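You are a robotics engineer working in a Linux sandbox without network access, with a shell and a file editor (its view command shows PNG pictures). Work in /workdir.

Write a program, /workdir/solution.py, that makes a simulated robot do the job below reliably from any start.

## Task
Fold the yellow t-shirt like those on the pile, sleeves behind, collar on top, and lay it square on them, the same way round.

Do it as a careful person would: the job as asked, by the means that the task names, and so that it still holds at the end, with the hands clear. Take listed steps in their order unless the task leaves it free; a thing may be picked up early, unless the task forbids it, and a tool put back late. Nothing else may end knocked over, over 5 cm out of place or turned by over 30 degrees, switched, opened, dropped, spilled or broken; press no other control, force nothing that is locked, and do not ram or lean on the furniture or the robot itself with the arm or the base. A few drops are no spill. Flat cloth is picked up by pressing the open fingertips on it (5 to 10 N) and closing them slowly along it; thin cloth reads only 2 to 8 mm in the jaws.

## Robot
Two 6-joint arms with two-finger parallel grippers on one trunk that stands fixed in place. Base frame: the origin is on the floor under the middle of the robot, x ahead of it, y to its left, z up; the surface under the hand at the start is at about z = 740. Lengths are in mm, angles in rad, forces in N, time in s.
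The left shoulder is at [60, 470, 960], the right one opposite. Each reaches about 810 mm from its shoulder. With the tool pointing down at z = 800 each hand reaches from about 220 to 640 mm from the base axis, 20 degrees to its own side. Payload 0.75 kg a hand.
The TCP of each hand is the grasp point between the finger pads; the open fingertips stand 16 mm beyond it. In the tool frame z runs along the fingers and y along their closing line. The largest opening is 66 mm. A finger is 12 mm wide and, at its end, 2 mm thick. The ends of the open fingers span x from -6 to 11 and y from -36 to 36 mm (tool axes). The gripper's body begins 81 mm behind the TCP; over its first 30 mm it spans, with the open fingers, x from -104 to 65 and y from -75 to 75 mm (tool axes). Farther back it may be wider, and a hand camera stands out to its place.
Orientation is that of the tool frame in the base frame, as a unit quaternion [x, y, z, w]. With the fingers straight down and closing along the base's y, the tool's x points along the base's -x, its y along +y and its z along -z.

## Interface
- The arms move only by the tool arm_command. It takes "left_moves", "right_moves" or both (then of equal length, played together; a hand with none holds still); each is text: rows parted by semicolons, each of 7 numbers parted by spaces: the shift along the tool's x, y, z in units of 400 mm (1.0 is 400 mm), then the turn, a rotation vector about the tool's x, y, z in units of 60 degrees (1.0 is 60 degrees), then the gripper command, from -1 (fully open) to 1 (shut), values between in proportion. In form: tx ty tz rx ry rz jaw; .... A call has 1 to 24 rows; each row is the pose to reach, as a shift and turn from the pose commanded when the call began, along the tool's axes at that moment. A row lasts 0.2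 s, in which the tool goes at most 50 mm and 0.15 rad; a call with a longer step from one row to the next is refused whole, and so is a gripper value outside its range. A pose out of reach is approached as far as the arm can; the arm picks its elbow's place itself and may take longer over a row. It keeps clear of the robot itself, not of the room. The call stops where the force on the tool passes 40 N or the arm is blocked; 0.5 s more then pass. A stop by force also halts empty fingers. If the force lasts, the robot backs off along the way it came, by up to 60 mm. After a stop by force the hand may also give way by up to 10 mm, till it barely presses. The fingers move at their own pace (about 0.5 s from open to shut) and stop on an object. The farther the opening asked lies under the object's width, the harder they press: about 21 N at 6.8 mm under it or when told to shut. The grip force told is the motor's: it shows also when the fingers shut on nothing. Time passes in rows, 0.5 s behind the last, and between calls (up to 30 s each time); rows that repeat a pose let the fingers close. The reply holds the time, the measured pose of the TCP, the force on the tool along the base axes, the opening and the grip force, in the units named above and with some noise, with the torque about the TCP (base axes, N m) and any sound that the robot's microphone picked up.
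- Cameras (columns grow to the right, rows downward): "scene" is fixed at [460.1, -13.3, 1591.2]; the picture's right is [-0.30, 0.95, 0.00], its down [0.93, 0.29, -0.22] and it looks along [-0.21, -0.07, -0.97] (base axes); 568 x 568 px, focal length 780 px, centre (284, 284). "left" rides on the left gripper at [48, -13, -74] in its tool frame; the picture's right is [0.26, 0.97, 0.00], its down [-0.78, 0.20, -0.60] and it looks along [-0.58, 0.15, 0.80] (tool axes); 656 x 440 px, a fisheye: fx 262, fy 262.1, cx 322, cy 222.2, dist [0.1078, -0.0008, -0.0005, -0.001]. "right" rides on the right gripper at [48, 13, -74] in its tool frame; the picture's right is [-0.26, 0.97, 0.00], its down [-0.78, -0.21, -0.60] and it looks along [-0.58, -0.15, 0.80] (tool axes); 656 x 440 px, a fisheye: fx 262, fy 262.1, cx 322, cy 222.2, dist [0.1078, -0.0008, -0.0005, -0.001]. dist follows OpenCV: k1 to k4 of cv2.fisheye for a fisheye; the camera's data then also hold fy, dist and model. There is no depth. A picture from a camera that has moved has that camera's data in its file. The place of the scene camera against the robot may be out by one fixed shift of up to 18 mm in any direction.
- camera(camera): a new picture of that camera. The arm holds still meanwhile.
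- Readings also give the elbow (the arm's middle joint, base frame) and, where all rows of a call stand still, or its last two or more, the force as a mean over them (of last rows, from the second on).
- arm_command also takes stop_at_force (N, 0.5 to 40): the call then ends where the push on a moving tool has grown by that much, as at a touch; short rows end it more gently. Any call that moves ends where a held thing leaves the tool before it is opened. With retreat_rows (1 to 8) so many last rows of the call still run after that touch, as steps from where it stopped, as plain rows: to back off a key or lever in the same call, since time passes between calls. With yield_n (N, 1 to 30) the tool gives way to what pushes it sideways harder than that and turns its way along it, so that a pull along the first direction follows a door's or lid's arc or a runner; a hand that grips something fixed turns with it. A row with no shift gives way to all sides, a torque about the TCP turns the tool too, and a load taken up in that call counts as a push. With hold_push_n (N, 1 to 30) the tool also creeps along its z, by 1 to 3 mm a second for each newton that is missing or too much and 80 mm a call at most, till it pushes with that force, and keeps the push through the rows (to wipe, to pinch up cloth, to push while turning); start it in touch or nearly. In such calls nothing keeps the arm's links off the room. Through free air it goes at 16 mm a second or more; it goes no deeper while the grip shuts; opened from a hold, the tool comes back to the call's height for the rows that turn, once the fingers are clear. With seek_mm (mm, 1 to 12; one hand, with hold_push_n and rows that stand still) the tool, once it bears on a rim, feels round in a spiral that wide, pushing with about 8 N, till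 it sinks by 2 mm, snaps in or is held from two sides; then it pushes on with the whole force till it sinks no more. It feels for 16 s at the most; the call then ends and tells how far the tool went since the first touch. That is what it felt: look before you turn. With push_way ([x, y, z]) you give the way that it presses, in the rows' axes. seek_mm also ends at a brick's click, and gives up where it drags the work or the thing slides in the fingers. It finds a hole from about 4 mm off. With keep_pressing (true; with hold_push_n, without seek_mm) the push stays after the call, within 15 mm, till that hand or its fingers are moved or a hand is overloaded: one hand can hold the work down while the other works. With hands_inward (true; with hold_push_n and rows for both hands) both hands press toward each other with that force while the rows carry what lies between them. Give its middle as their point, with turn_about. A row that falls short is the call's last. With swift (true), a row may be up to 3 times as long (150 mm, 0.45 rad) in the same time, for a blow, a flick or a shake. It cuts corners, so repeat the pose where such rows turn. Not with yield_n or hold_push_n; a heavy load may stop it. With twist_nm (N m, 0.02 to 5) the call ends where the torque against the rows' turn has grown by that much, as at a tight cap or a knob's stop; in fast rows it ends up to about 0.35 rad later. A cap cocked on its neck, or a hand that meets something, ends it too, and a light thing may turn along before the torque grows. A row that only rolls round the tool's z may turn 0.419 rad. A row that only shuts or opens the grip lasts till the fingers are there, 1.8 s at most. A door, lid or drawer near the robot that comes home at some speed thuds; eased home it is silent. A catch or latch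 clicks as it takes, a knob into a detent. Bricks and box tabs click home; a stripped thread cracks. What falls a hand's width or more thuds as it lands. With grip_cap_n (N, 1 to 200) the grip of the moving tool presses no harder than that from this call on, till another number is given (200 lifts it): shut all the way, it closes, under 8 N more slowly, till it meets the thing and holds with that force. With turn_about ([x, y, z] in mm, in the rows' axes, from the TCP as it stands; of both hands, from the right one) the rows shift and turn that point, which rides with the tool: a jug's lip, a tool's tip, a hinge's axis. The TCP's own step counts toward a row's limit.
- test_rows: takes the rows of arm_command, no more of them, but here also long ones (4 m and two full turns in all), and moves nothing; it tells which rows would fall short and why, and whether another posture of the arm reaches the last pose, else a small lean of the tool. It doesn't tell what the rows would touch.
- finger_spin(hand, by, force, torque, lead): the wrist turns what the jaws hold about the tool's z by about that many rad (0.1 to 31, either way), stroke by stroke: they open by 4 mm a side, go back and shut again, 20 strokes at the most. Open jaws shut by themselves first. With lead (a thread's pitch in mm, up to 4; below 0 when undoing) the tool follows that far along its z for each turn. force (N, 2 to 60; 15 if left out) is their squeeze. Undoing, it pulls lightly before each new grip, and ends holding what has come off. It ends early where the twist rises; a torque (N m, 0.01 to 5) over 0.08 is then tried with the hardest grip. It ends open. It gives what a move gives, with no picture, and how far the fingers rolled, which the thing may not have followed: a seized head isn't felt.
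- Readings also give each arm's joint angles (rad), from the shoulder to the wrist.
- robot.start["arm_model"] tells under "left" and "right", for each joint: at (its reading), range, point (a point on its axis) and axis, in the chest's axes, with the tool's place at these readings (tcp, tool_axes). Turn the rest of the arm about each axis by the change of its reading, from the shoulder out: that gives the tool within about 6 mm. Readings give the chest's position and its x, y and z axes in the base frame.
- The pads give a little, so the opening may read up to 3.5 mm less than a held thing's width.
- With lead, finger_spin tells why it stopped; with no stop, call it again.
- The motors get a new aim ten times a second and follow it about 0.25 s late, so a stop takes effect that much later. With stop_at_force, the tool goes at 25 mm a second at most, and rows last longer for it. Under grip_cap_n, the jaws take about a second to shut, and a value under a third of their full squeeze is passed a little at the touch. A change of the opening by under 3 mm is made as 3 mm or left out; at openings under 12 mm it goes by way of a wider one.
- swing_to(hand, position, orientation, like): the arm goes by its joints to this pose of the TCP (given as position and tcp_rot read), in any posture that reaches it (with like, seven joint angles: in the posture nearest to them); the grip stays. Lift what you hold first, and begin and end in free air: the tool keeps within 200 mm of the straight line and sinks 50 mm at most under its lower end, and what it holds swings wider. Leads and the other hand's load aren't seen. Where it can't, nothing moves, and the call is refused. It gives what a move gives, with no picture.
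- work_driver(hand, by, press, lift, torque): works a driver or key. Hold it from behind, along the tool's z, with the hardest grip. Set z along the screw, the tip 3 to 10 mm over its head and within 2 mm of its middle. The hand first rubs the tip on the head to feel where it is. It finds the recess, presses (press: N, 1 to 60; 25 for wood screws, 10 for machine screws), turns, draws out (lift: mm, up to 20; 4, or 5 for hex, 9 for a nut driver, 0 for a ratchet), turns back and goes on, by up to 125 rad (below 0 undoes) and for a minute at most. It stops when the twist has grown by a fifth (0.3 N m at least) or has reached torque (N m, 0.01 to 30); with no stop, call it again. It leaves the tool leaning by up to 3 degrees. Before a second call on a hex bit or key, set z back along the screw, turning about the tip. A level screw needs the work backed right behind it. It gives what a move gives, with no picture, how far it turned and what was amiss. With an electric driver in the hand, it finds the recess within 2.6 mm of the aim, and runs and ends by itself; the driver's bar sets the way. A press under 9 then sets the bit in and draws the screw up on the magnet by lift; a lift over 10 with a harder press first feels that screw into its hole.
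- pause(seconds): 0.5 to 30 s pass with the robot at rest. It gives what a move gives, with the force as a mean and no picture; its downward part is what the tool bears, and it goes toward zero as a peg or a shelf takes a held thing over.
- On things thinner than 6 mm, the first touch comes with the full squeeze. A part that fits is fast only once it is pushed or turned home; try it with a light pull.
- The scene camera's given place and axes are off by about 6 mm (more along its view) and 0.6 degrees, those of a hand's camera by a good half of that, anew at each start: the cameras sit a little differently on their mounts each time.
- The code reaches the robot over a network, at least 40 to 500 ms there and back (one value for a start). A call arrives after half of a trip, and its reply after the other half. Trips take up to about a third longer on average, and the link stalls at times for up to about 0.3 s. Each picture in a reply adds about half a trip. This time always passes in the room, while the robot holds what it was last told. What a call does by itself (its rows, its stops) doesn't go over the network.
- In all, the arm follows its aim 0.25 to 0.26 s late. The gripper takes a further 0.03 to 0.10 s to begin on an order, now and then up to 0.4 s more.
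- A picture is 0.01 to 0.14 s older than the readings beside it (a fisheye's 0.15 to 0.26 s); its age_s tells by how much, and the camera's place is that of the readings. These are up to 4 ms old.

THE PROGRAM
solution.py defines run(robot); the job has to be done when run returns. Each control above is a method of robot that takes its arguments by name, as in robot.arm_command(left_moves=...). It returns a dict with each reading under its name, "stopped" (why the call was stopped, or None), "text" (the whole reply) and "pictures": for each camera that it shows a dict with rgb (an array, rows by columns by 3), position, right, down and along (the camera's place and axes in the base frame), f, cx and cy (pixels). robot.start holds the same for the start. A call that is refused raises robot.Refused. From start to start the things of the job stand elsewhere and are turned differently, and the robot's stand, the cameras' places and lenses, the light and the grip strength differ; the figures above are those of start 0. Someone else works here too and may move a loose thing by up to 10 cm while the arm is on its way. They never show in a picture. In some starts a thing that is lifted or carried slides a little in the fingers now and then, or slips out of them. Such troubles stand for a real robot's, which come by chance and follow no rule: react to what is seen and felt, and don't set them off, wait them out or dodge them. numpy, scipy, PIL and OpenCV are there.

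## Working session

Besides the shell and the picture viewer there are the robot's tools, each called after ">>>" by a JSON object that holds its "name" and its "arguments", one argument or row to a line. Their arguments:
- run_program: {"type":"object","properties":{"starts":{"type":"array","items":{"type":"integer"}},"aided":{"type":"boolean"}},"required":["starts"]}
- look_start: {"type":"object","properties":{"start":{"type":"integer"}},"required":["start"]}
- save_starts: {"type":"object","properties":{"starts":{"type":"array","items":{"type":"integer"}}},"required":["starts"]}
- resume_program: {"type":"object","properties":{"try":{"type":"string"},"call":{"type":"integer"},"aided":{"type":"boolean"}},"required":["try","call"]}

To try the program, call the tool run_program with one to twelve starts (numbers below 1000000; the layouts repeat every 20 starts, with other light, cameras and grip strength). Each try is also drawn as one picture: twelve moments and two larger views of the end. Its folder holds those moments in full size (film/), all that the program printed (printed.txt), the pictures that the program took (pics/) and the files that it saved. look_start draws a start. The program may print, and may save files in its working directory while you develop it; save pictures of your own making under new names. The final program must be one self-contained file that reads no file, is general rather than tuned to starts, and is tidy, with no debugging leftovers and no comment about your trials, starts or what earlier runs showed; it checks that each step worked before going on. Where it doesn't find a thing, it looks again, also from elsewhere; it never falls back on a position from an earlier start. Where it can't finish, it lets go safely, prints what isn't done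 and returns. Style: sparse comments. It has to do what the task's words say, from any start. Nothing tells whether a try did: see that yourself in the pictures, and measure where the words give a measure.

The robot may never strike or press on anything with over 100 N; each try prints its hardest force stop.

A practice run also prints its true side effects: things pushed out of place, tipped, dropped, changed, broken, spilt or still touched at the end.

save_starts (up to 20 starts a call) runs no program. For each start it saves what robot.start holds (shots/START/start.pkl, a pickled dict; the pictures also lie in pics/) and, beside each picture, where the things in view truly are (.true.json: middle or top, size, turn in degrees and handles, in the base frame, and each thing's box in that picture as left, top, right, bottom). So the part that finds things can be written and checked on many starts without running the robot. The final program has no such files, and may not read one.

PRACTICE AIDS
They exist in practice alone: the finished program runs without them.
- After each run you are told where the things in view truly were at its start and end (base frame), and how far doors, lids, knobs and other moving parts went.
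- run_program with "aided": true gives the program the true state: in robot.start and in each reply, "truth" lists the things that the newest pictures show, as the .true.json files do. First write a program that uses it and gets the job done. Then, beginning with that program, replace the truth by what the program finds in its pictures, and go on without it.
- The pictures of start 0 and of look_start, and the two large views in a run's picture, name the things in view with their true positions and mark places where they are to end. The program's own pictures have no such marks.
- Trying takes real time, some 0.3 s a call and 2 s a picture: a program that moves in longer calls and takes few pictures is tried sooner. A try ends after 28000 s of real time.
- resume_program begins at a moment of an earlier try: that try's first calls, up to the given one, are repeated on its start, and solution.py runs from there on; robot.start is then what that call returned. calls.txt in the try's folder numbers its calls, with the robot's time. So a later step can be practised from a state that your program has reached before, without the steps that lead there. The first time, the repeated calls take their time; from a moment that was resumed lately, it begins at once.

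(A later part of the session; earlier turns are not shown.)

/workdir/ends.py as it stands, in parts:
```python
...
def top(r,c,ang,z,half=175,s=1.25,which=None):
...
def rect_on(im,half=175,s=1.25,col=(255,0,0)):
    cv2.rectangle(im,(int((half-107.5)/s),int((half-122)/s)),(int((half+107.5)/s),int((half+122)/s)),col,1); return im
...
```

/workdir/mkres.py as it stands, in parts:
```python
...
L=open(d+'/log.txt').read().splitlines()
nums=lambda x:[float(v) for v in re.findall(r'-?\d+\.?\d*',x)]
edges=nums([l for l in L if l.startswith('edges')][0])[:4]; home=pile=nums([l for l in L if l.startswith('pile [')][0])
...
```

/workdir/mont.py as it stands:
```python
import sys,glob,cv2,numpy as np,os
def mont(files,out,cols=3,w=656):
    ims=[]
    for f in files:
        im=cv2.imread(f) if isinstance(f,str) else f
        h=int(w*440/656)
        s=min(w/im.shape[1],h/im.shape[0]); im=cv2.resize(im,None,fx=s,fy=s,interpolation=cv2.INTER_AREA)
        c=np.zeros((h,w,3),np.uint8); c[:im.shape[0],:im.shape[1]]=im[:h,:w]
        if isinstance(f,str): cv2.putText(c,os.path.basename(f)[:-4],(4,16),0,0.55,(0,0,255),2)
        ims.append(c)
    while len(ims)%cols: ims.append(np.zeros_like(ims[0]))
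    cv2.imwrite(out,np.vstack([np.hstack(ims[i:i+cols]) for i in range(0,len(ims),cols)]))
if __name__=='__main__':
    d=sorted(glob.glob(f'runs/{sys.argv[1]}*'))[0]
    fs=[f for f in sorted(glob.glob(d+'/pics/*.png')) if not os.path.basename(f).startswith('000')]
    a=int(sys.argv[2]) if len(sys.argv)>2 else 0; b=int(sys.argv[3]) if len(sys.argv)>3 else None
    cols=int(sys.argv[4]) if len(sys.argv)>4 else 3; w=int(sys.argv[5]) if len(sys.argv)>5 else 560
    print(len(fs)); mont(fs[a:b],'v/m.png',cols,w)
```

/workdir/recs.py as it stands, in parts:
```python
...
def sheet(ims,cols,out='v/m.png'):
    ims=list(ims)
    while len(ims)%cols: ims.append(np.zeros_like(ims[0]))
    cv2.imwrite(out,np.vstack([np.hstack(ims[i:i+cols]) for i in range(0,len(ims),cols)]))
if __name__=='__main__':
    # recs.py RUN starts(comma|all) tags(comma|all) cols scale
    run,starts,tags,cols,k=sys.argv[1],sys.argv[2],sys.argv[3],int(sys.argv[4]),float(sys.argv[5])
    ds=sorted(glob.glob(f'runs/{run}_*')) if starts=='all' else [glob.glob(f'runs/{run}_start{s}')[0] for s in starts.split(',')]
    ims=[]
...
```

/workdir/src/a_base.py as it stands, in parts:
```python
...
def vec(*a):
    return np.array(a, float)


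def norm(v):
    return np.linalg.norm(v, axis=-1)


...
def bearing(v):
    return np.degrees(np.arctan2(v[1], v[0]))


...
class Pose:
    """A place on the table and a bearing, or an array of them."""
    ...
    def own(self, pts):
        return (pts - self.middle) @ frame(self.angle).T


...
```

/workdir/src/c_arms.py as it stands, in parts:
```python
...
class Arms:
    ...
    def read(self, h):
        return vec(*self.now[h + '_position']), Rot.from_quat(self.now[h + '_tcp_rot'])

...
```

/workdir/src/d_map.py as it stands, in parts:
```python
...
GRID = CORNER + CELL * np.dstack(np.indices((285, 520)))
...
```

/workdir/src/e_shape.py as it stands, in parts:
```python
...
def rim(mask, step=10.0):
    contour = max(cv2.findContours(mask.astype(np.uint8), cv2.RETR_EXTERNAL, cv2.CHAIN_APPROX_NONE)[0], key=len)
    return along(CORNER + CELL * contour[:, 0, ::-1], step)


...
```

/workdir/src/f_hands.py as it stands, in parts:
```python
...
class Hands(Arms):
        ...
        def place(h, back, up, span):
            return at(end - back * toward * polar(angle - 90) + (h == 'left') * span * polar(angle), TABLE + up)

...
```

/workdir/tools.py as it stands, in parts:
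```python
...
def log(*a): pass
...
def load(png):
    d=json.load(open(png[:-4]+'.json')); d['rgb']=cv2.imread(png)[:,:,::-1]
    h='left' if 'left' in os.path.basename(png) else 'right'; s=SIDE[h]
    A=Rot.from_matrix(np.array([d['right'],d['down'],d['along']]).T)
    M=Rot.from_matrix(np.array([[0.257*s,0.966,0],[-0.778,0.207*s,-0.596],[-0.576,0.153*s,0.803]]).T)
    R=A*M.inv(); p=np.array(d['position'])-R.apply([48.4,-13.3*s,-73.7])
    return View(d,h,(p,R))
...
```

View /workdir/v/m1.png

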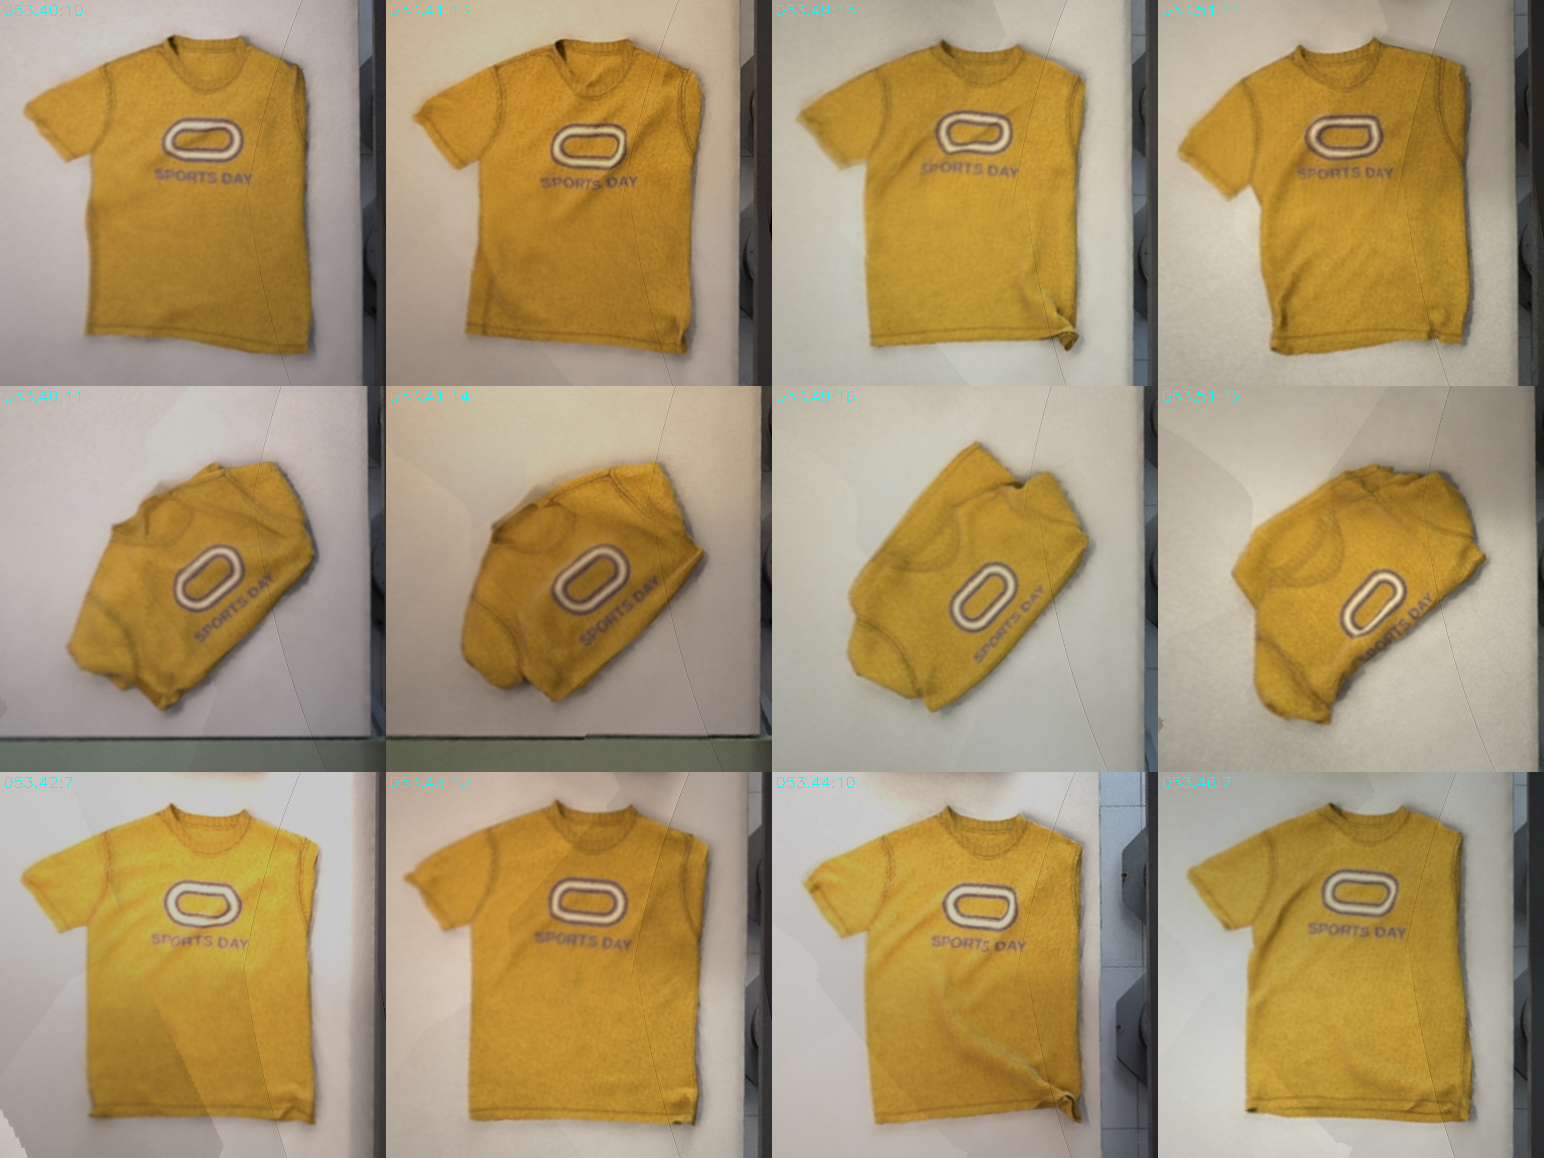

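```bash
cd /workdir && cat > fin.py <<'EOF'
import sys
from tools import *
import recs
from ends import top,rect_on
# fin.py RUN [starts]: half fold, packet on pile right after laying, and at the end (top views, pile frame)
run=sys.argv[1]; want=sys.argv[2].split(',') if len(sys.argv)>2 else None
ims=[]
def only(r,k): 
    r=dict(r); r['views']=r['views'][k:]; return r
for d in sorted(glob.glob(f'runs/{run}_*'),key=lambda d:int(d.split('start')[-1])):
    n=d.split('start')[-1]
    if want and n not in want: continue
    R=recs.load(d); tags=[r['tag'] for r in R]
    P=[i for i,t in enumerate(tags) if t=='packet']
    firsts=[i for i in P if tags[i-1]=='half']
    for i in firsts:
        h=i-1; c=GRID[R[h]['mask']].mean(0)
        nxt=[k for k in P if k>i and k not in firsts and not any(i<f<k for f in firsts)]
        row=[top(R[h],c,-45,748,half=260,s=1.25*260/175),rect_on(top(only(R[i],-1),*R[i]['pile'],810))]
        row.append(rect_on(top(only(R[nxt[-1]],-1),*R[nxt[-1]]['pile'],810)) if nxt else row[1]*0)
        cv2.putText(row[0],f'{n}:{h}',(3,15),0,0.5,(255,255,0),1); ims+=row
recs.sheet(ims,6 if len(ims)>3 else 3)
EOF
python fin.py 053; grep -h -A2 "] packet" runs/053_*/log.txt | cut -c1-260
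```

```text
[352.6 2188s] packet [ 418. -149.] -33 before [ 414. -152.] -34 | l [ 271  299 1235] d[ 1 -1  0] F[ 3 -3  4] w0.0 | r [ 333 -150 1141] d[ 3  2 -9] F[8 8 5] w0.0
     own [[452, -213, 783], [483, -268, 786], [470, -133, 790], [352, -154, 782]] neck [515, -192, 790] open 0.29 top 821.0
      true pile [ 420. -149.] -32 lower [ 8. -2.] 0
--
[455.1 2668s] packet [ 408. -145.] -37 before [ 411. -148.] -40 | l [ 271  300 1234] d[ 1 -1  0] F[ 3 -2  2] w0.0 | r [ 334 -146 1143] d[ 4  2 -7] F[10 11 12] w0.0
     own [[496, -196, 783], [483, -246, 783], [458, -128, 791], [355, -166, 787]] neck [498, -198, 792] open 0.27 top 817.0
      true pile [ 413. -148.] -36 lower [ 9. -7.] 1
--
[510.2 2831s] packet [ 391. -322.] -19 before [ 392. -322.] -19 | l [ 271  299 1234] d[ 0 -1 -1] F[ 3 -3  3] w0.0 | r [ 335 -322 1148] d[ 5  0 -2] F[8 4 6] w0.0
     own [[493, -341, 783], [497, -392, 783], [435, -288, 791], [350, -356, 787]] neck [496, -342, 792] open 0.27 top 815.0
      true pile [ 401. -321.] -18 lower [ 4. -6.] 0
--
[467.7 2777s] packet [ 395. -202.] -49 before [ 398. -195.] -52 | l [ 270  299 1232] d[ 0 -1 -3] F[ 2 -2  4] w0.0 | r [ 335 -192 1143] d[ 5  3 -6] F[ 9 10  9] w0.0
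     own [[437, -293, 783], [415, -290, 793], [346, -271, 804], [348, -217, 782]] neck [466, -274, 788] open 0.29 top 822.0
      true pile [ 397. -203.] -50 lower [  7. -10.] -1
--
[511.9 2883s] packet [ 462. -336.] -10 before [ 452. -334.] -8 | l [ 271  298 1232] d[ 1 -2 -3] F[ 2 -2  4] w0.0 | r [ 334 -334 1147] d[ 5 -1 -3] F[9 4 6] w0.0
     own [[554, -372, 783], [535, -384, 793], [473, -421, 804], [436, -378, 782]] neck [562, -338, 789] open 0.28 top 822.0
      true pile [ 462. -332.] -7 lower [  1. -11.] -3
--
[332.8 1945s] packet [ 408. -157.] -32 before [ 412. -155.] -32 | l [ 271  301 1232] d[ 1  1 -2] F[ 3 -2  5] w0.0 | r [ 334 -152 1142] d[ 4  3 -7] F[9 9 7] w0.0
     own [[474, -229, 783], [448, -214, 791], [383, -247, 798], [395, -158, 782]] neck [502, -211, 792] open 0.27 top 832.0
      true pile [ 413. -152.] -33 lower [10. -6.] 0
--
[386.9 2109s] packet [ 405. -373.] -11 before [ 407. -373.] -13 | l [ 271  302 1233] d[ 1  2 -1] F[ 2 -2  1] w0.0 | r [ 334 -375 1146] d[ 4 -2 -3] F[8 2 5] w0.0
     own [[495, -416, 783], [465, -411, 790], [416, -464, 798], [396, -376, 782]] neck [515, -388, 791] open 0.27 top 831.0
      true pile [ 410. -363.] -13 lower [ 8. -2.] 1
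--
[389.9 2194s] packet [ 386. -200.] -45 before [ 392. -194.] -47 | l [ 272  300 1230] d[ 2  0 -4] F[ 2 -2  5] w0.0 | r [ 333 -194 1144] d[ 3  0 -6] F[9 8 8] w0.0
     own [[419, -257, 783], [391, -290, 786], [353, -299, 789], [350, -218, 782]] neck [486, -272, 786] open 0.27 top 827.0
      true pile [ 400. -192.] -48 lower [  7. -10.] 0
--
[438.1 2338s] packet [ 485. -320.] -7 before [ 485. -319.] -8 | l [ 271  301 1231] d[ 1  0 -4] F[ 2 -3  4] w0.0 | r [ 335 -320 1147] d[ 5 -1 -2] F[8 4 7] w0.0
     own [[552, -348, 783], [551, -392, 787], [526, -423, 787], [474, -361, 782]] neck [613, -317, 786] open 0.28 top 826.0
      true pile [ 496. -305.] -9 lower [  2. -10.] -2
--
[424.4 2791s] packet [ 403. -147.] -28 before [ 415. -153.] -33 | l [ 266  298 1239] d[-4 -2  4] F[ 3 -2  4] w0.0 | r [ 335 -151 1140] d[ 5  2 -9] F[8 8 7] w0.0
     own [[342, -185, 787], [358, -65, 797], [465, -131, 790], [347, -157, 782]] neck [501, -193, 783] open 0.26 top 834.0
      true pile [ 413. -153.] -33 lower [ 7. -0.] 1
```

View /workdir/v/m.png

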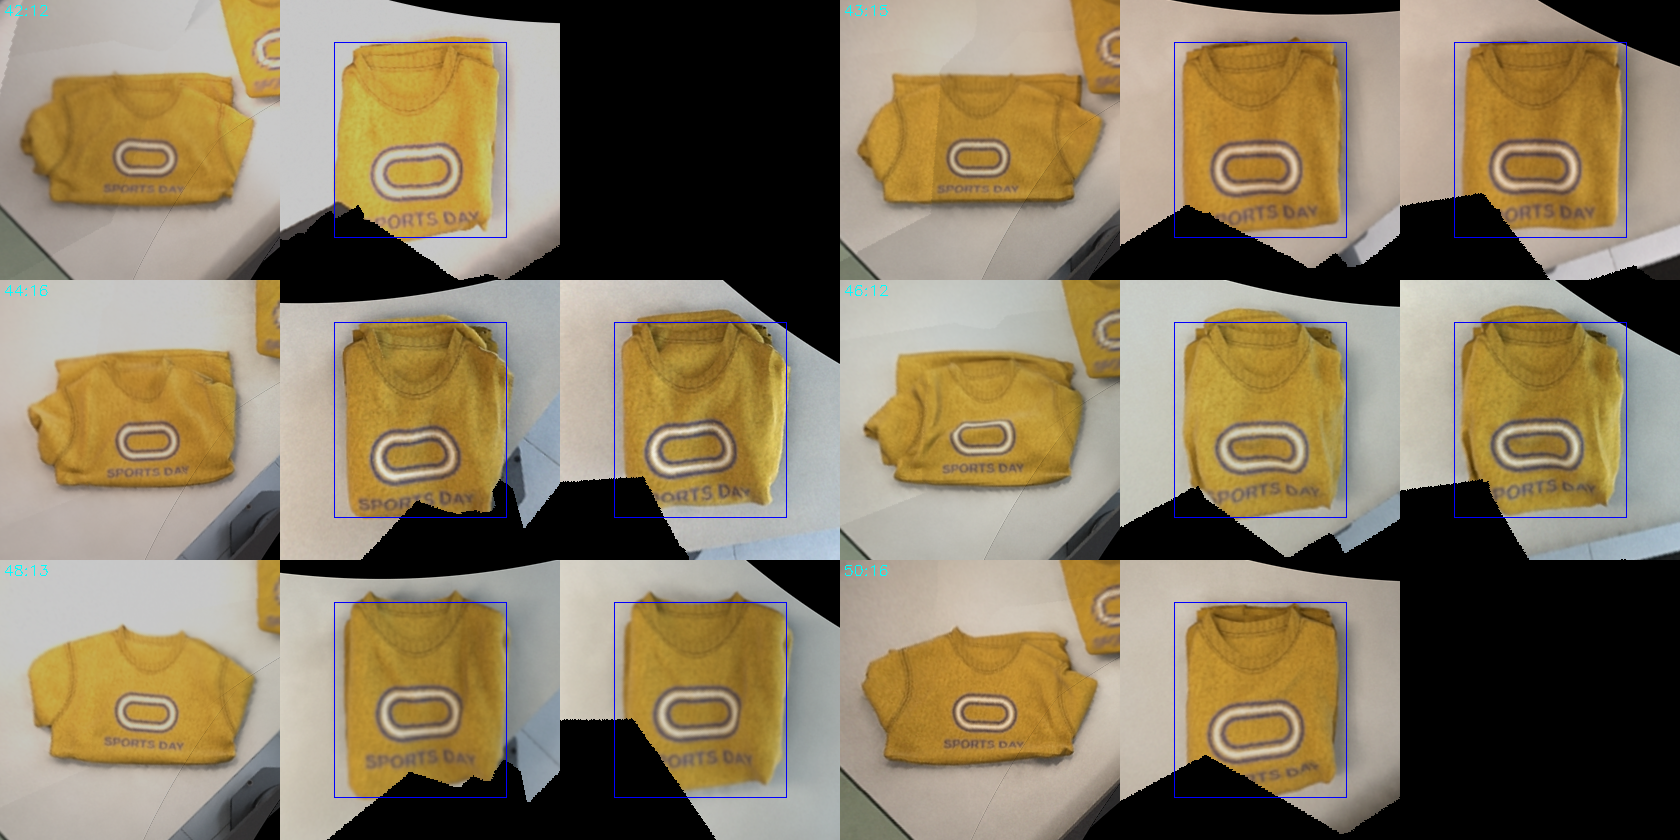

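```bash
cd /workdir && grep -E "on pile|FAULT" runs/053_*/log.txt | cut -c1-260; ls runs/053_start43 | head -40; ls runs/053_start43/film; python - <<'EOF'
import pickle,glob
r=pickle.load(open(sorted(glob.glob('runs/053_start43/rec*.pkl'))[-1],'rb'))
for t in r['truth']: print(t)
EOF
```

```text
runs/053_start42/log.txt:      on pile: corners [[-119, -87], [122, -98], [114, 80], [-134, 101]] own [[61, -37], [116, -68], [34, 40], [-55, -40]] neck [103.  14.] top 821.0
runs/053_start42/log.txt:   FAULT 6
runs/053_start42/log.txt:      on pile: corners [[-120, -87], [121, -99], [114, 79], [-132, 96]] own [[60, -37], [117, -69], [34, 40], [-55, -40]] neck [103.  12.] top 820.0
runs/053_start42/log.txt:      on pile: corners [[-118, -91], [124, -98], [114, 79], [-134, 91]] own [[61, -38], [118, -68], [34, 38], [-54, -42]] neck [104.  13.] top 820.0
runs/053_start42/log.txt:      on pile: corners [[-118, -91], [123, -98], [114, 79], [-134, 91]] own [[61, -38], [118, -69], [34, 38], [-54, -42]] neck [104.  13.] top 820.0
runs/053_start43/log.txt:      on pile: corners [[-120, -87], [108, -99], [109, 93], [-127, 105]] own [[95, 10], [114, -38], [25, 43], [-36, -49]] neck [98. 10.] top 817.0
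runs/053_start43/log.txt:   FAULT 0
runs/053_start43/log.txt:      on pile: corners [[-123, -88], [108, -99], [106, 93], [-127, 102]] own [[94, 9], [113, -38], [22, 42], [-38, -49]] neck [97.  9.] top 815.0
runs/053_start43/log.txt:      on pile: corners [[-123, -88], [108, -99], [106, 93], [-127, 102]] own [[94, 9], [113, -38], [22, 42], [-38, -49]] neck [97.  9.] top 815.0
runs/053_start43/log.txt:   FAULT 0
runs/053_start44/log.txt:      on pile: corners [[-136, -83], [102, -74], [120, 78], [-125, 93]] own [[95, -27], [78, -42], [19, -83], [-21, -47]] neck [99.  7.] top 822.0
runs/053_start44/log.txt:   FAULT 0
runs/053_start44/log.txt:      on pile: corners [[-125, -93], [105, -76], [120, 78], [-127, 86]] own [[96, -28], [79, -43], [22, -87], [-20, -49]] neck [100.   6.] top 822.0
runs/053_start44/log.txt:      on pile: corners [[-125, -93], [105, -76], [120, 78], [-127, 86]] own [[96, -28], [79, -43], [22, -87], [-20, -49]] neck [100.   6.] top 822.0
runs/053_start44/log.txt:   FAULT 3
runs/053_start46/log.txt:      on pile: corners [[-116, -93], [84, -104], [123, 73], [-119, 51]] own [[93, -31], [63, -33], [27, -96], [-12, -15]] neck [107.  -1.] top 832.0
runs/053_start46/log.txt:   FAULT 0
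runs/053_start46/log.txt:      on pile: corners [[-117, -94], [84, -105], [124, 73], [-110, 59]] own [[93, -33], [63, -35], [26, -98], [-12, -16]] neck [107.  -1.] top 831.0
runs/053_start46/log.txt:      on pile: corners [[-115, -94], [86, -105], [124, 74], [-110, 58]] own [[94, -32], [64, -33], [28, -96], [-11, -15]] neck [108.  -0.] top 831.0
runs/053_start46/log.txt:      on pile: corners [[-115, -93], [86, -104], [125, 73], [-109, 59]] own [[95, -33], [64, -34], [29, -97], [-11, -16]] neck [108.  -1.] top 831.0
runs/053_start46/log.txt:      on pile: corners [[-115, -93], [86, -104], [125, 73], [-109, 59]] own [[95, -33], [64, -34], [29, -97], [-11, -16]] neck [108.  -1.] top 831.0
runs/053_start46/log.txt:   FAULT 4
runs/053_start48/log.txt:      on pile: corners [[-109, -91], [103, -102], [109, 89], [-130, 74]] own [[61, -29], [67, -72], [48, -107], [-14, -55]] neck [117.  10.] top 827.0
runs/053_start48/log.txt:   FAULT 0
runs/053_start48/log.txt:      on pile: corners [[-109, -94], [104, -110], [110, 84], [-131, 70]] own [[62, -34], [68, -77], [48, -112], [-13, -59]] neck [117.   6.] top 826.0
runs/053_start48/log.txt:   FAULT 1
runs/053_start50/log.txt:      on pile: corners [[-105, -87], [87, -91], [111, 68], [-162, 92]] own [[-42, -66], [-94, 44], [32, 47], [-53, -39]] neck [96. 14.] top 834.0
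runs/053_start50/log.txt:   FAULT 25
runs/053_start50/log.txt:      on pile: corners [[-104, -87], [87, -91], [112, 69], [-165, 80]] own [[-42, -65], [-93, 44], [32, 46], [-53, -39]] neck [97. 14.] top 834.0
calls.txt
film
film.png
log.txt
pics
printed.txt
rec000.pkl
rec001.pkl
rec002.pkl
rec003.pkl
rec004.pkl
rec005.pkl
rec006.pkl
rec007.pkl
rec008.pkl
rec009.pkl
rec010.pkl
rec011.pkl
rec012.pkl
rec013.pkl
rec014.pkl
rec015.pkl
rec016.pkl
rec017.pkl
rec018.pkl
rec019.pkl
sent.pkl
solution.py
00_0s.png
01_22s.png
02_53s.png
03_83s.png
04_110s.png
05_139s.png
06_177s.png
07_225s.png
08_287s.png
09_342s.png
10_426s.png
11_510s.png
{'name': 'yellow t-shirt', 'centre': [384.0, -314.0, 793.0], 'corners': [[257.0, -367.0, 799.0], [473.0, -448.0, 782.0], [531.0, -265.0, 788.0], [312.0, -185.0, 794.0]], 'top_z': 815.0, 'own_corners': [[493.0, -341.0, 783.0], [497.0, -392.0, 783.0], [435.0, -288.0, 791.0], [350.0, -356.0, 787.0]], 'lies_open': 0.27, 'neck': [496.0, -342.0, 792.0]}
{'name': 'folded yellow t-shirt', 'centre': [401.0, -321.0, 771.0], 'size': [215.0, 244.0, 21.0], 'yaw': -108.0, 'tilt': 0, 'foot_top_z': [761.0, 781.0]}
{'name': 'folded yellow t-shirt', 'centre': [403.0, -328.0, 750.0], 'size': [215.0, 244.0, 21.0], 'yaw': -108.0, 'tilt': 0, 'foot_top_z': [738.0, 762.0]}
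```

```bash
cd /workdir && python - <<'EOF'
import cv2,numpy as np
ims=[]
for s in (43,44,46,48):
    im=cv2.imread(f'runs/053_start{s}/film.png'); print(im.shape)
    ims.append(im)
h=ims[0].shape[0]
cv2.imwrite('v/m.png',ims[0])
EOF
```

```text
(1000, 1280, 3)
(1000, 1280, 3)
(1000, 1280, 3)
(1000, 1280, 3)
```

View /workdir/v/m.png

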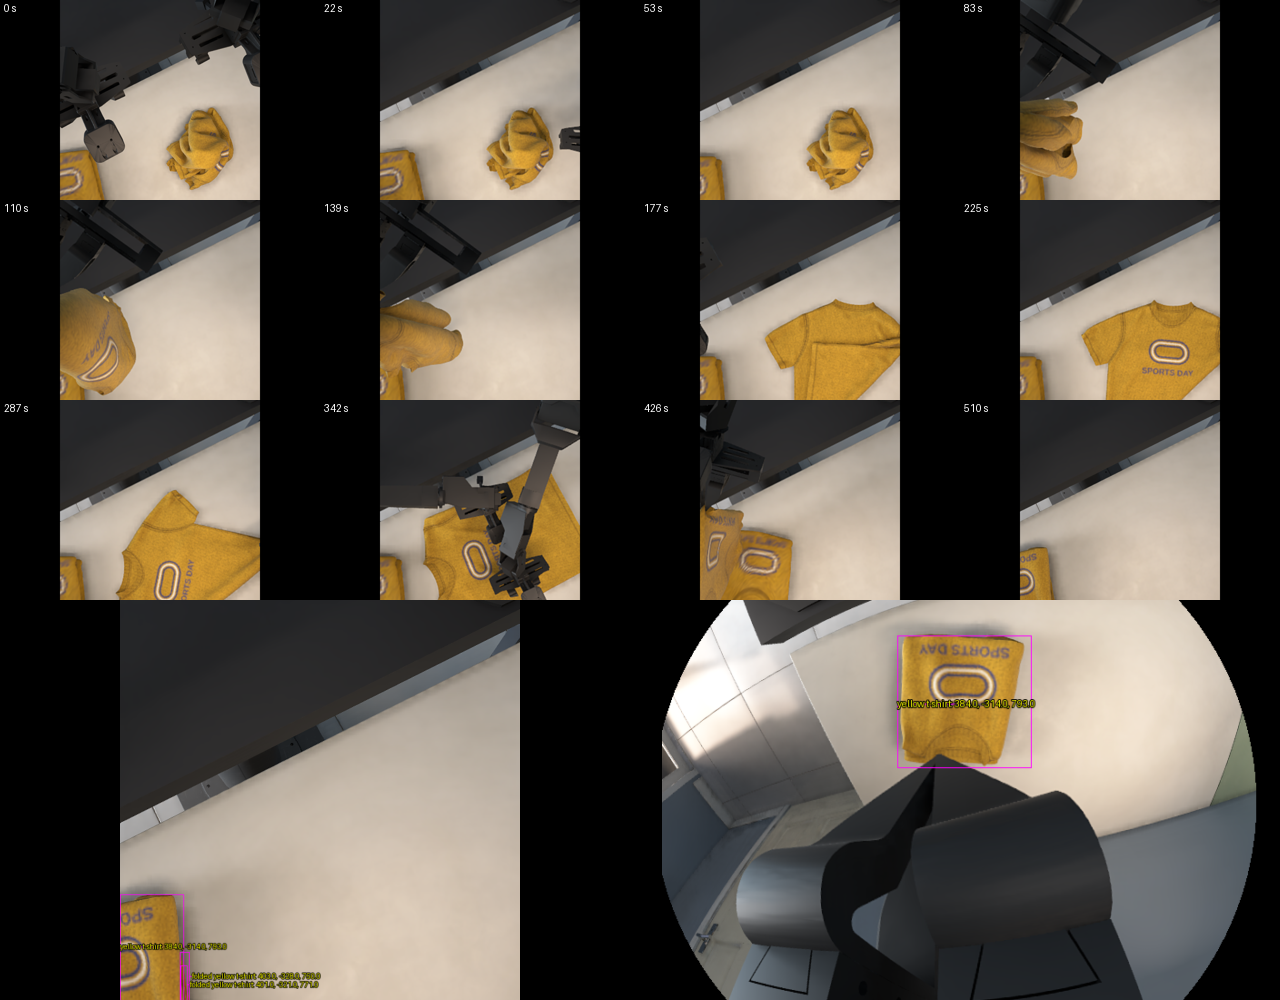

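```bash
cd /workdir && grep -l "halved |" runs/04[3-9]*/log.txt runs/05*/log.txt | wc -l; cat > hstat.py <<'EOF'
import sys,re
from tools import *
import recs
nums=lambda x:[float(v) for v in re.findall(r'-?\d+\.?\d*',x)]
def fold_edge(mask,ang):
    pts=rim(mask,3.0); c=GRID[mask].mean(0)
    for _ in range(3):
        o=Pose(c,ang).own(pts); s=(np.abs(o[:,1])<115)&(o[:,0]<0)
        k,b=np.polyfit(o[s,1],o[s,0],1); ang=ang-np.degrees(np.arctan(k))
    o=Pose(c,ang).own(pts); s=(np.abs(o[:,1])<115)&(o[:,0]<0)
    return Pose(Pose(c,ang).place(o[s,0].mean()-1.5,0),ang), np.polyfit(o[s,1],o[s,0],2)[0]*115**2
def cases(runs):
  for run in runs:
    for d in sorted(glob.glob(f'runs/{run}_*'),key=lambda d:int(d.split('start')[-1])):
        if not os.path.exists(d+'/log.txt'): continue
        L=open(d+'/log.txt').read().splitlines()
        T=[i for i,l in enumerate(L) if '] halved |' in l]
        if not T: continue
        R=recs.load(d)
        for i in T:
            t=nums(L[i])[0]
            pre=[k for k,r in enumerate(R) if r['clock']<t]; post=[k for k,r in enumerate(R) if r['clock']>t]
            if not pre or not post: continue
            pin=[l for l in L[:i] if '] pinched |' in l][-1]
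            yield d,pre[-1],R[pre[-1]],R[post[0]],pin,L[i]
if __name__=='__main__':
  for d,k,a,b,pin,end in cases(sys.argv[1:]):
    ta,tb=[[t for t in r['truth'] if t['name']=='yellow t-shirt'] for r in (a,b)]
    if not ta or not tb: continue
    ta,tb=ta[0],tb[0]
    l,r=[vec(*nums(s)[:2]) for s in pin.split('|')[1:3]]; w=[nums(s)[-1] for s in pin.split('|')[1:3]]
    line=Pose((l+r)/2,bearing(l-r)-90)
    H=line.own(np.array(ta['own_corners'])[:2,:2]); H=H[np.argsort(H[:,1])]; N=line.own(vec(*ta['neck'][:2]))
    f,sag=fold_edge(b['mask'],-45)
    H2=f.own(np.array(tb['own_corners'])[:2,:2]); H2=H2[np.argsort(H2[:,1])]; N2=f.own(vec(*tb['neck'][:2]))
    m=H2[:,1].mean()
    print(f"{d[5:].replace('_start','.')}:{k:<2} span {norm(l-r):.0f} w{w} Hn {H[0].round()} Hf {H[1].round()} N {N.round()} -> ang {f.angle:.0f} sag {sag:.0f} Hn {(H2[0]-(0,m)).round()} Hf {(H2[1]-(0,m)).round()} N {(N2-(0,m)).round()}".replace('.]',']').replace('. ',' '))
EOF
python hstat.py 046 047 048 051 052 053 | cut -c1-200
```

```text
22
046.1:5  span 255 w[7.2, 7.0] Hn [-223 -172] Hf [-260  123] N [221 -23] -> ang -43 sag 8 Hn [ 181 -131] Hf [239 131] N [228 -30]
046.3:6  span 250 w[5.0, 5.7] Hn [-238 -160] Hf [-252  126] N [225 -18] -> ang -38 sag 5 Hn [ 154 -158] Hf [222 158] N [216 -20]
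046.5:7  span 267 w[3.5, 6.1] Hn [-226 -202] Hf [-257  121] N [223 -11] -> ang -46 sag 6 Hn [ 196 -160] Hf [235 160] N [224 -12]
046.6:11 span 264 w[5.6, 1.2] Hn [-233 -172] Hf [-247  139] N [224 -15] -> ang -57 sag 80 Hn [14 -7] Hf [84  7] N [ 61 -40]
046.9:9  span 252 w[3.8, 6.4] Hn [-222 -130] Hf [-250  112] N [195 -26] -> ang -41 sag -48 Hn [ 200 -136] Hf [196 136] N [146 -52]
046.11:12 span 271 w[6.8, 1.9] Hn [-226 -159] Hf [-243  150] N [221 -17] -> ang -46 sag 7 Hn [ 200 -127] Hf [233 127] N [238 -16]
046.14:5  span 252 w[6.3, 2.8] Hn [-234 -158] Hf [-262  142] N [217 -29] -> ang -41 sag 5 Hn [ 144 -129] Hf [161 129] N [219  -9]
046.15:7  span 251 w[6.4, 5.3] Hn [-218 -164] Hf [-247  134] N [223 -27] -> ang -39 sag -18 Hn [ 153 -136] Hf [224 136] N [226 -16]
046.16:4  span 279 w[6.2, 6.2] Hn [-238 -131] Hf [-223  145] N [227   4] -> ang -44 sag 0 Hn [ 242 -162] Hf [227 162] N [229   3]
048.24:4  span 276 w[4.5, 2.5] Hn [-188 -141] Hf [-215  132] N [240  -5] -> ang -44 sag 3 Hn [ 221 -135] Hf [192 135] N [258 -18]
053.40:10 span 271 w[7.0, 7.0] Hn [-237 -158] Hf [-217  156] N [233  -8] -> ang -44 sag 0 Hn [ 217 -157] Hf [167 157] N [250 -38]
053.41:13 span 270 w[6.2, 2.0] Hn [-219 -140] Hf [-216  145] N [231  -9] -> ang -45 sag 6 Hn [ 204 -116] Hf [166 116] N [254 -12]
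053.42:7  span 285 w[3.4, 4.0] Hn [-246 -188] Hf [-256  139] N [209  -3] -> ang -45 sag 4 Hn [ 232 -157] Hf [227 157] N [226  -5]
053.43:10 span 295 w[5.9, 4.6] Hn [-235 -189] Hf [-258  138] N [213   5] -> ang -44 sag -2 Hn [ 230 -172] Hf [234 172] N [220   9]
053.44:10 span 270 w[6.2, 2.0] Hn [-223 -183] Hf [-253  117] N [213  -1] -> ang -45 sag 5 Hn [ 253 -150] Hf [241 150] N [232   6]
053.46:7  span 266 w[3.4, 7.6] Hn [-239 -178] Hf [-264  133] N [197  -2] -> ang -46 sag 4 Hn [ 224 -156] Hf [216 156] N [216   2]
053.48:7  span 285 w[3.5, 7.0] Hn [-216 -181] Hf [-244  129] N [220   3] -> ang -47 sag 0 Hn [ 176 -148] Hf [204 148] N [235 -19]
053.49:15 span 264 w[4.4, 6.2] Hn [-234 -169] Hf [-262  126] N [200   7] -> ang -41 sag 4 Hn [ 236 -139] Hf [196 139] N [214   7]
053.50:11 span 290 w[4.4, 6.9] Hn [-236 -161] Hf [-237  136] N [217 -18] -> ang -41 sag 4 Hn [ 217 -161] Hf [210 161] N [224 -24]
053.51:11 span 301 w[2.3, 4.3] Hn [-226 -179] Hf [-256   78] N [206  12] -> ang -51 sag -12 Hn [ 179 -125] Hf [209 125] N [193  42]
```

```bash
cd /workdir && grep -v "^     own" runs/053_start49/log.txt | grep -A22 -m1 "flat?" | cut -c1-230; echo; grep -v "^     own" runs/053_start50/log.txt | grep -B6 -A14 -m1 "ODD" | cut -c1-250
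```

```text
   flat? -96 across -153 158 sleeves -151 244 hem [-229. -244. -258.] top [193. 198. 187.]
   ODD None {'left hand out of reach, approached as far as the arm can': 'row 11 (row 11: the arm would meet the other arm; short by 14.0 mm and 0.0 rad)'}
   ODD None {'left hand out of reach, approached as far as the arm can': 'row 1 (row 1: the arm would meet the other arm; short by 14.0 mm and 0.0 rad)'}
TROUBLE an arm did not get to its place
   SWING 16.3, -2.5] | right_moment: [0.13, -0.08, -0.05] | right_grip_width: 34.0 | right_grip_force: 0.0 | right_joint angles: [1.077, 0.918, 0.0, 0.686, 0.119, 1.56, 1.189] | right_elbow: [189.9, -227.8, 1095.1] | chest positio
   SWING , 2.7, 4.8] | right_moment: [0.11, -0.17, 0.02] | right_grip_width: 24.0 | right_grip_force: 0.1 | right_joint angles: [0.335, -0.394, 0.0, 1.635, -0.065, 1.735, 0.339] | right_elbow: [3.0, -490.0, 1259.8] | chest positio
[385.5 2481s] look 14 open area 143 | l [ 266  298 1233] d[-3 -2 -1] F[ 3 -4  8] w0.0 | r [ 265 -127 1226] d[-5  3 -9] F[ 0 -2 -6] w0.0
   ring [431. -37.] -94 share 0.95 collar [126.  -9.] 0.045
   edge 0.036
   edge 0.036
   flat? -96 across -154 158 sleeves -154 243 hem [-230. -243. -258.] top [196. 198. 186.]
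   ODD None {'left hand out of reach, approached as far as the arm can': 'row 2 (row 2: the arm would meet the other arm; short by 13.0 mm and 0.0 rad)'}
   ODD None {'left hand out of reach, approached as far as the arm can': 'row 1 (row 1: the arm would meet the other arm; short by 6.0 mm and 0.0 rad)'}
   ODD None {'right hand out of reach, approached as far as the arm can': 'row 1 (row 1: the arm would meet the other arm; short by 23.0 mm and 0.0 rad)'}
TROUBLE an arm did not get to its place
   SWING , -9.9, 2.8] | right_moment: [0.09, -0.1, -0.02] | right_grip_width: 34.0 | right_grip_force: 0.1 | right_joint angles: [1.075, 1.134, 0.0, 0.696, 0.14, 1.365, 1.159] | right_elbow: [201.1, -208.9, 1033.1] | chest positio
   SWING , 3.2, 5.9] | right_moment: [0.11, -0.18, 0.02] | right_grip_width: 24.0 | right_grip_force: 0.0 | right_joint angles: [0.332, -0.394, 0.0, 1.634, -0.061, 1.737, 0.337] | right_elbow: [2.9, -490.0, 1259.9] | chest positio
[405.5 2549s] look 15 open area 144 | l [ 266  300 1235] d[-4  0  0] F[ 4 -4 10] w0.0 | r [ 266 -126 1222] d[ -4   4 -13] F[3 7 4] w0.0
   ring [430. -34.] -94 share 0.88 collar [130. -10.] 0.046
   edge 0.022
   edge 0.022
   flat? -97 across -160 157 sleeves -157 241 hem [-226. -242. -257.] top [197. 201. 188.]
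[412.9 2566s] down | l [561  36 744] d[ 0 -3 21] F[-7  9 13] w34.0 | r [299  52 741] d[ 2 -1 15] F[-3 -6 15] w33.6

   ring [440. -17.] -93 share 1.00 collar [136.   1.] 0.049
   edge 0.008
   edge 0.008
   flat? -93 across -174 161 sleeves -168 270 hem [-205. -231. -248.] top [204. 214. 203.]
   lie [ 89. 157. -88. 271.  58.] misfit 0.074 shows True up True
[301.3 2185s] down | l [285 281 740] d[ 4 -4  6] F[ 2 -1  4] w34.0 | r [288 -97 742] d[ 4  7 12] F[ 0  2 10] w33.8
   ODD stopped in row 5 (left hand): the force on the tool passed its limit at 54 N (the readings {'stopped in row 5 (left hand)': 'the force on the tool passed its limit at 54 N (the readings are from after the stop); the commanded pose is now the m
[302.8 2197s] stop | l [280 281 739] d[-1 -4  4] F[-11   0  17] w17.6 | r [293 -96 743] d[10  8 12] F[-1 -1  4] w8.0
      joints [0.71, 0.328, 0.0, 2.354, 0.002, 0.466, -0.885] [1.002, 0.606, 0.0, 1.765, 0.038, 0.747, -0.581] [0.16, 0.42, 0.07] [0.18, -0.08, 0.01]
[302.8 2197s] pinched | l [280 281 739] d[0 0 0] F[-11   0  17] w17.6 | r [293 -96 743] d[0 0 0] F[-1 -1  4] w8.0
[306.2 2218s] down | l [288 284 740] d[ 6 -1  0] F[0 1 0] w33.6 | r [ 285 -101  742] d[1 3 6] F[0 0 6] w34.2
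   ODD stopped in row 5 (left hand): the force on the tool passed its limit at 48 N (the readings {'stopped in row 5 (left hand)': 'the force on the tool passed its limit at 48 N (the readings are from after the stop); the commanded pose is now the m
[307.7 2230s] stop | l [280 284 738] d[-1 -1 -1] F[-7 -1  8] w11.5 | r [290 -97 742] d[6 6 7] F[ 0 -1  5] w10.5
      joints [0.702, 0.325, 0.0, 2.361, 0.005, 0.459, -0.892] [1.009, 0.583, 0.0, 1.813, 0.031, 0.688, -0.572] [0.12, 0.23, 0.08] [0.15, -0.21, -0.01]
[307.7 2230s] pinched | l [280 284 738] d[0 0 0] F[-7 -1  8] w11.5 | r [290 -97 742] d[0 0 0] F[ 0 -1  5] w10.5
TROUBLE the fingers hold nothing
   SWING 0.09, -0.02] | right_grip_width: 10.3 | right_grip_force: 0.0 | right_joint angles: [1.009, 0.583, 0.0, 1.813, 0.031, 0.689, -0.572] | right_elbow: [174.1, -287.8, 1177.9] | chest position: [-0.0, -0.2, 960.0] | chest axes: [[1.0, 0.0, 0.0],
   SWING 4, 0.03] | right_grip_width: 24.4 | right_grip_force: 0.0 | right_joint angles: [0.323, -0.4, 0.0, 1.642, -0.005, 1.772, 0.269] | right_elbow: [0.9, -490.0, 1259.9] | chest position: [-0.0, -0.2, 960.0] | chest axes: [[1.0, -0.0001, 0.0], [0
[319.9 2309s] look 11 open area 151 | l [ 268  299 1240] d[-2 -1  5] F[ 4 -4  9] w0.0 | r [ 270 -129 1230] d[ 0  1 -4] F[-1 -1 -1] w0.0
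   ring [430. -17.] -91 share 1.00 collar [136.  -5.] 0.051
   edge 0.012
```

```bash
cd /workdir && python recs.py 053 45,47,50 open,trail 7 0.7
```

```text
45
```

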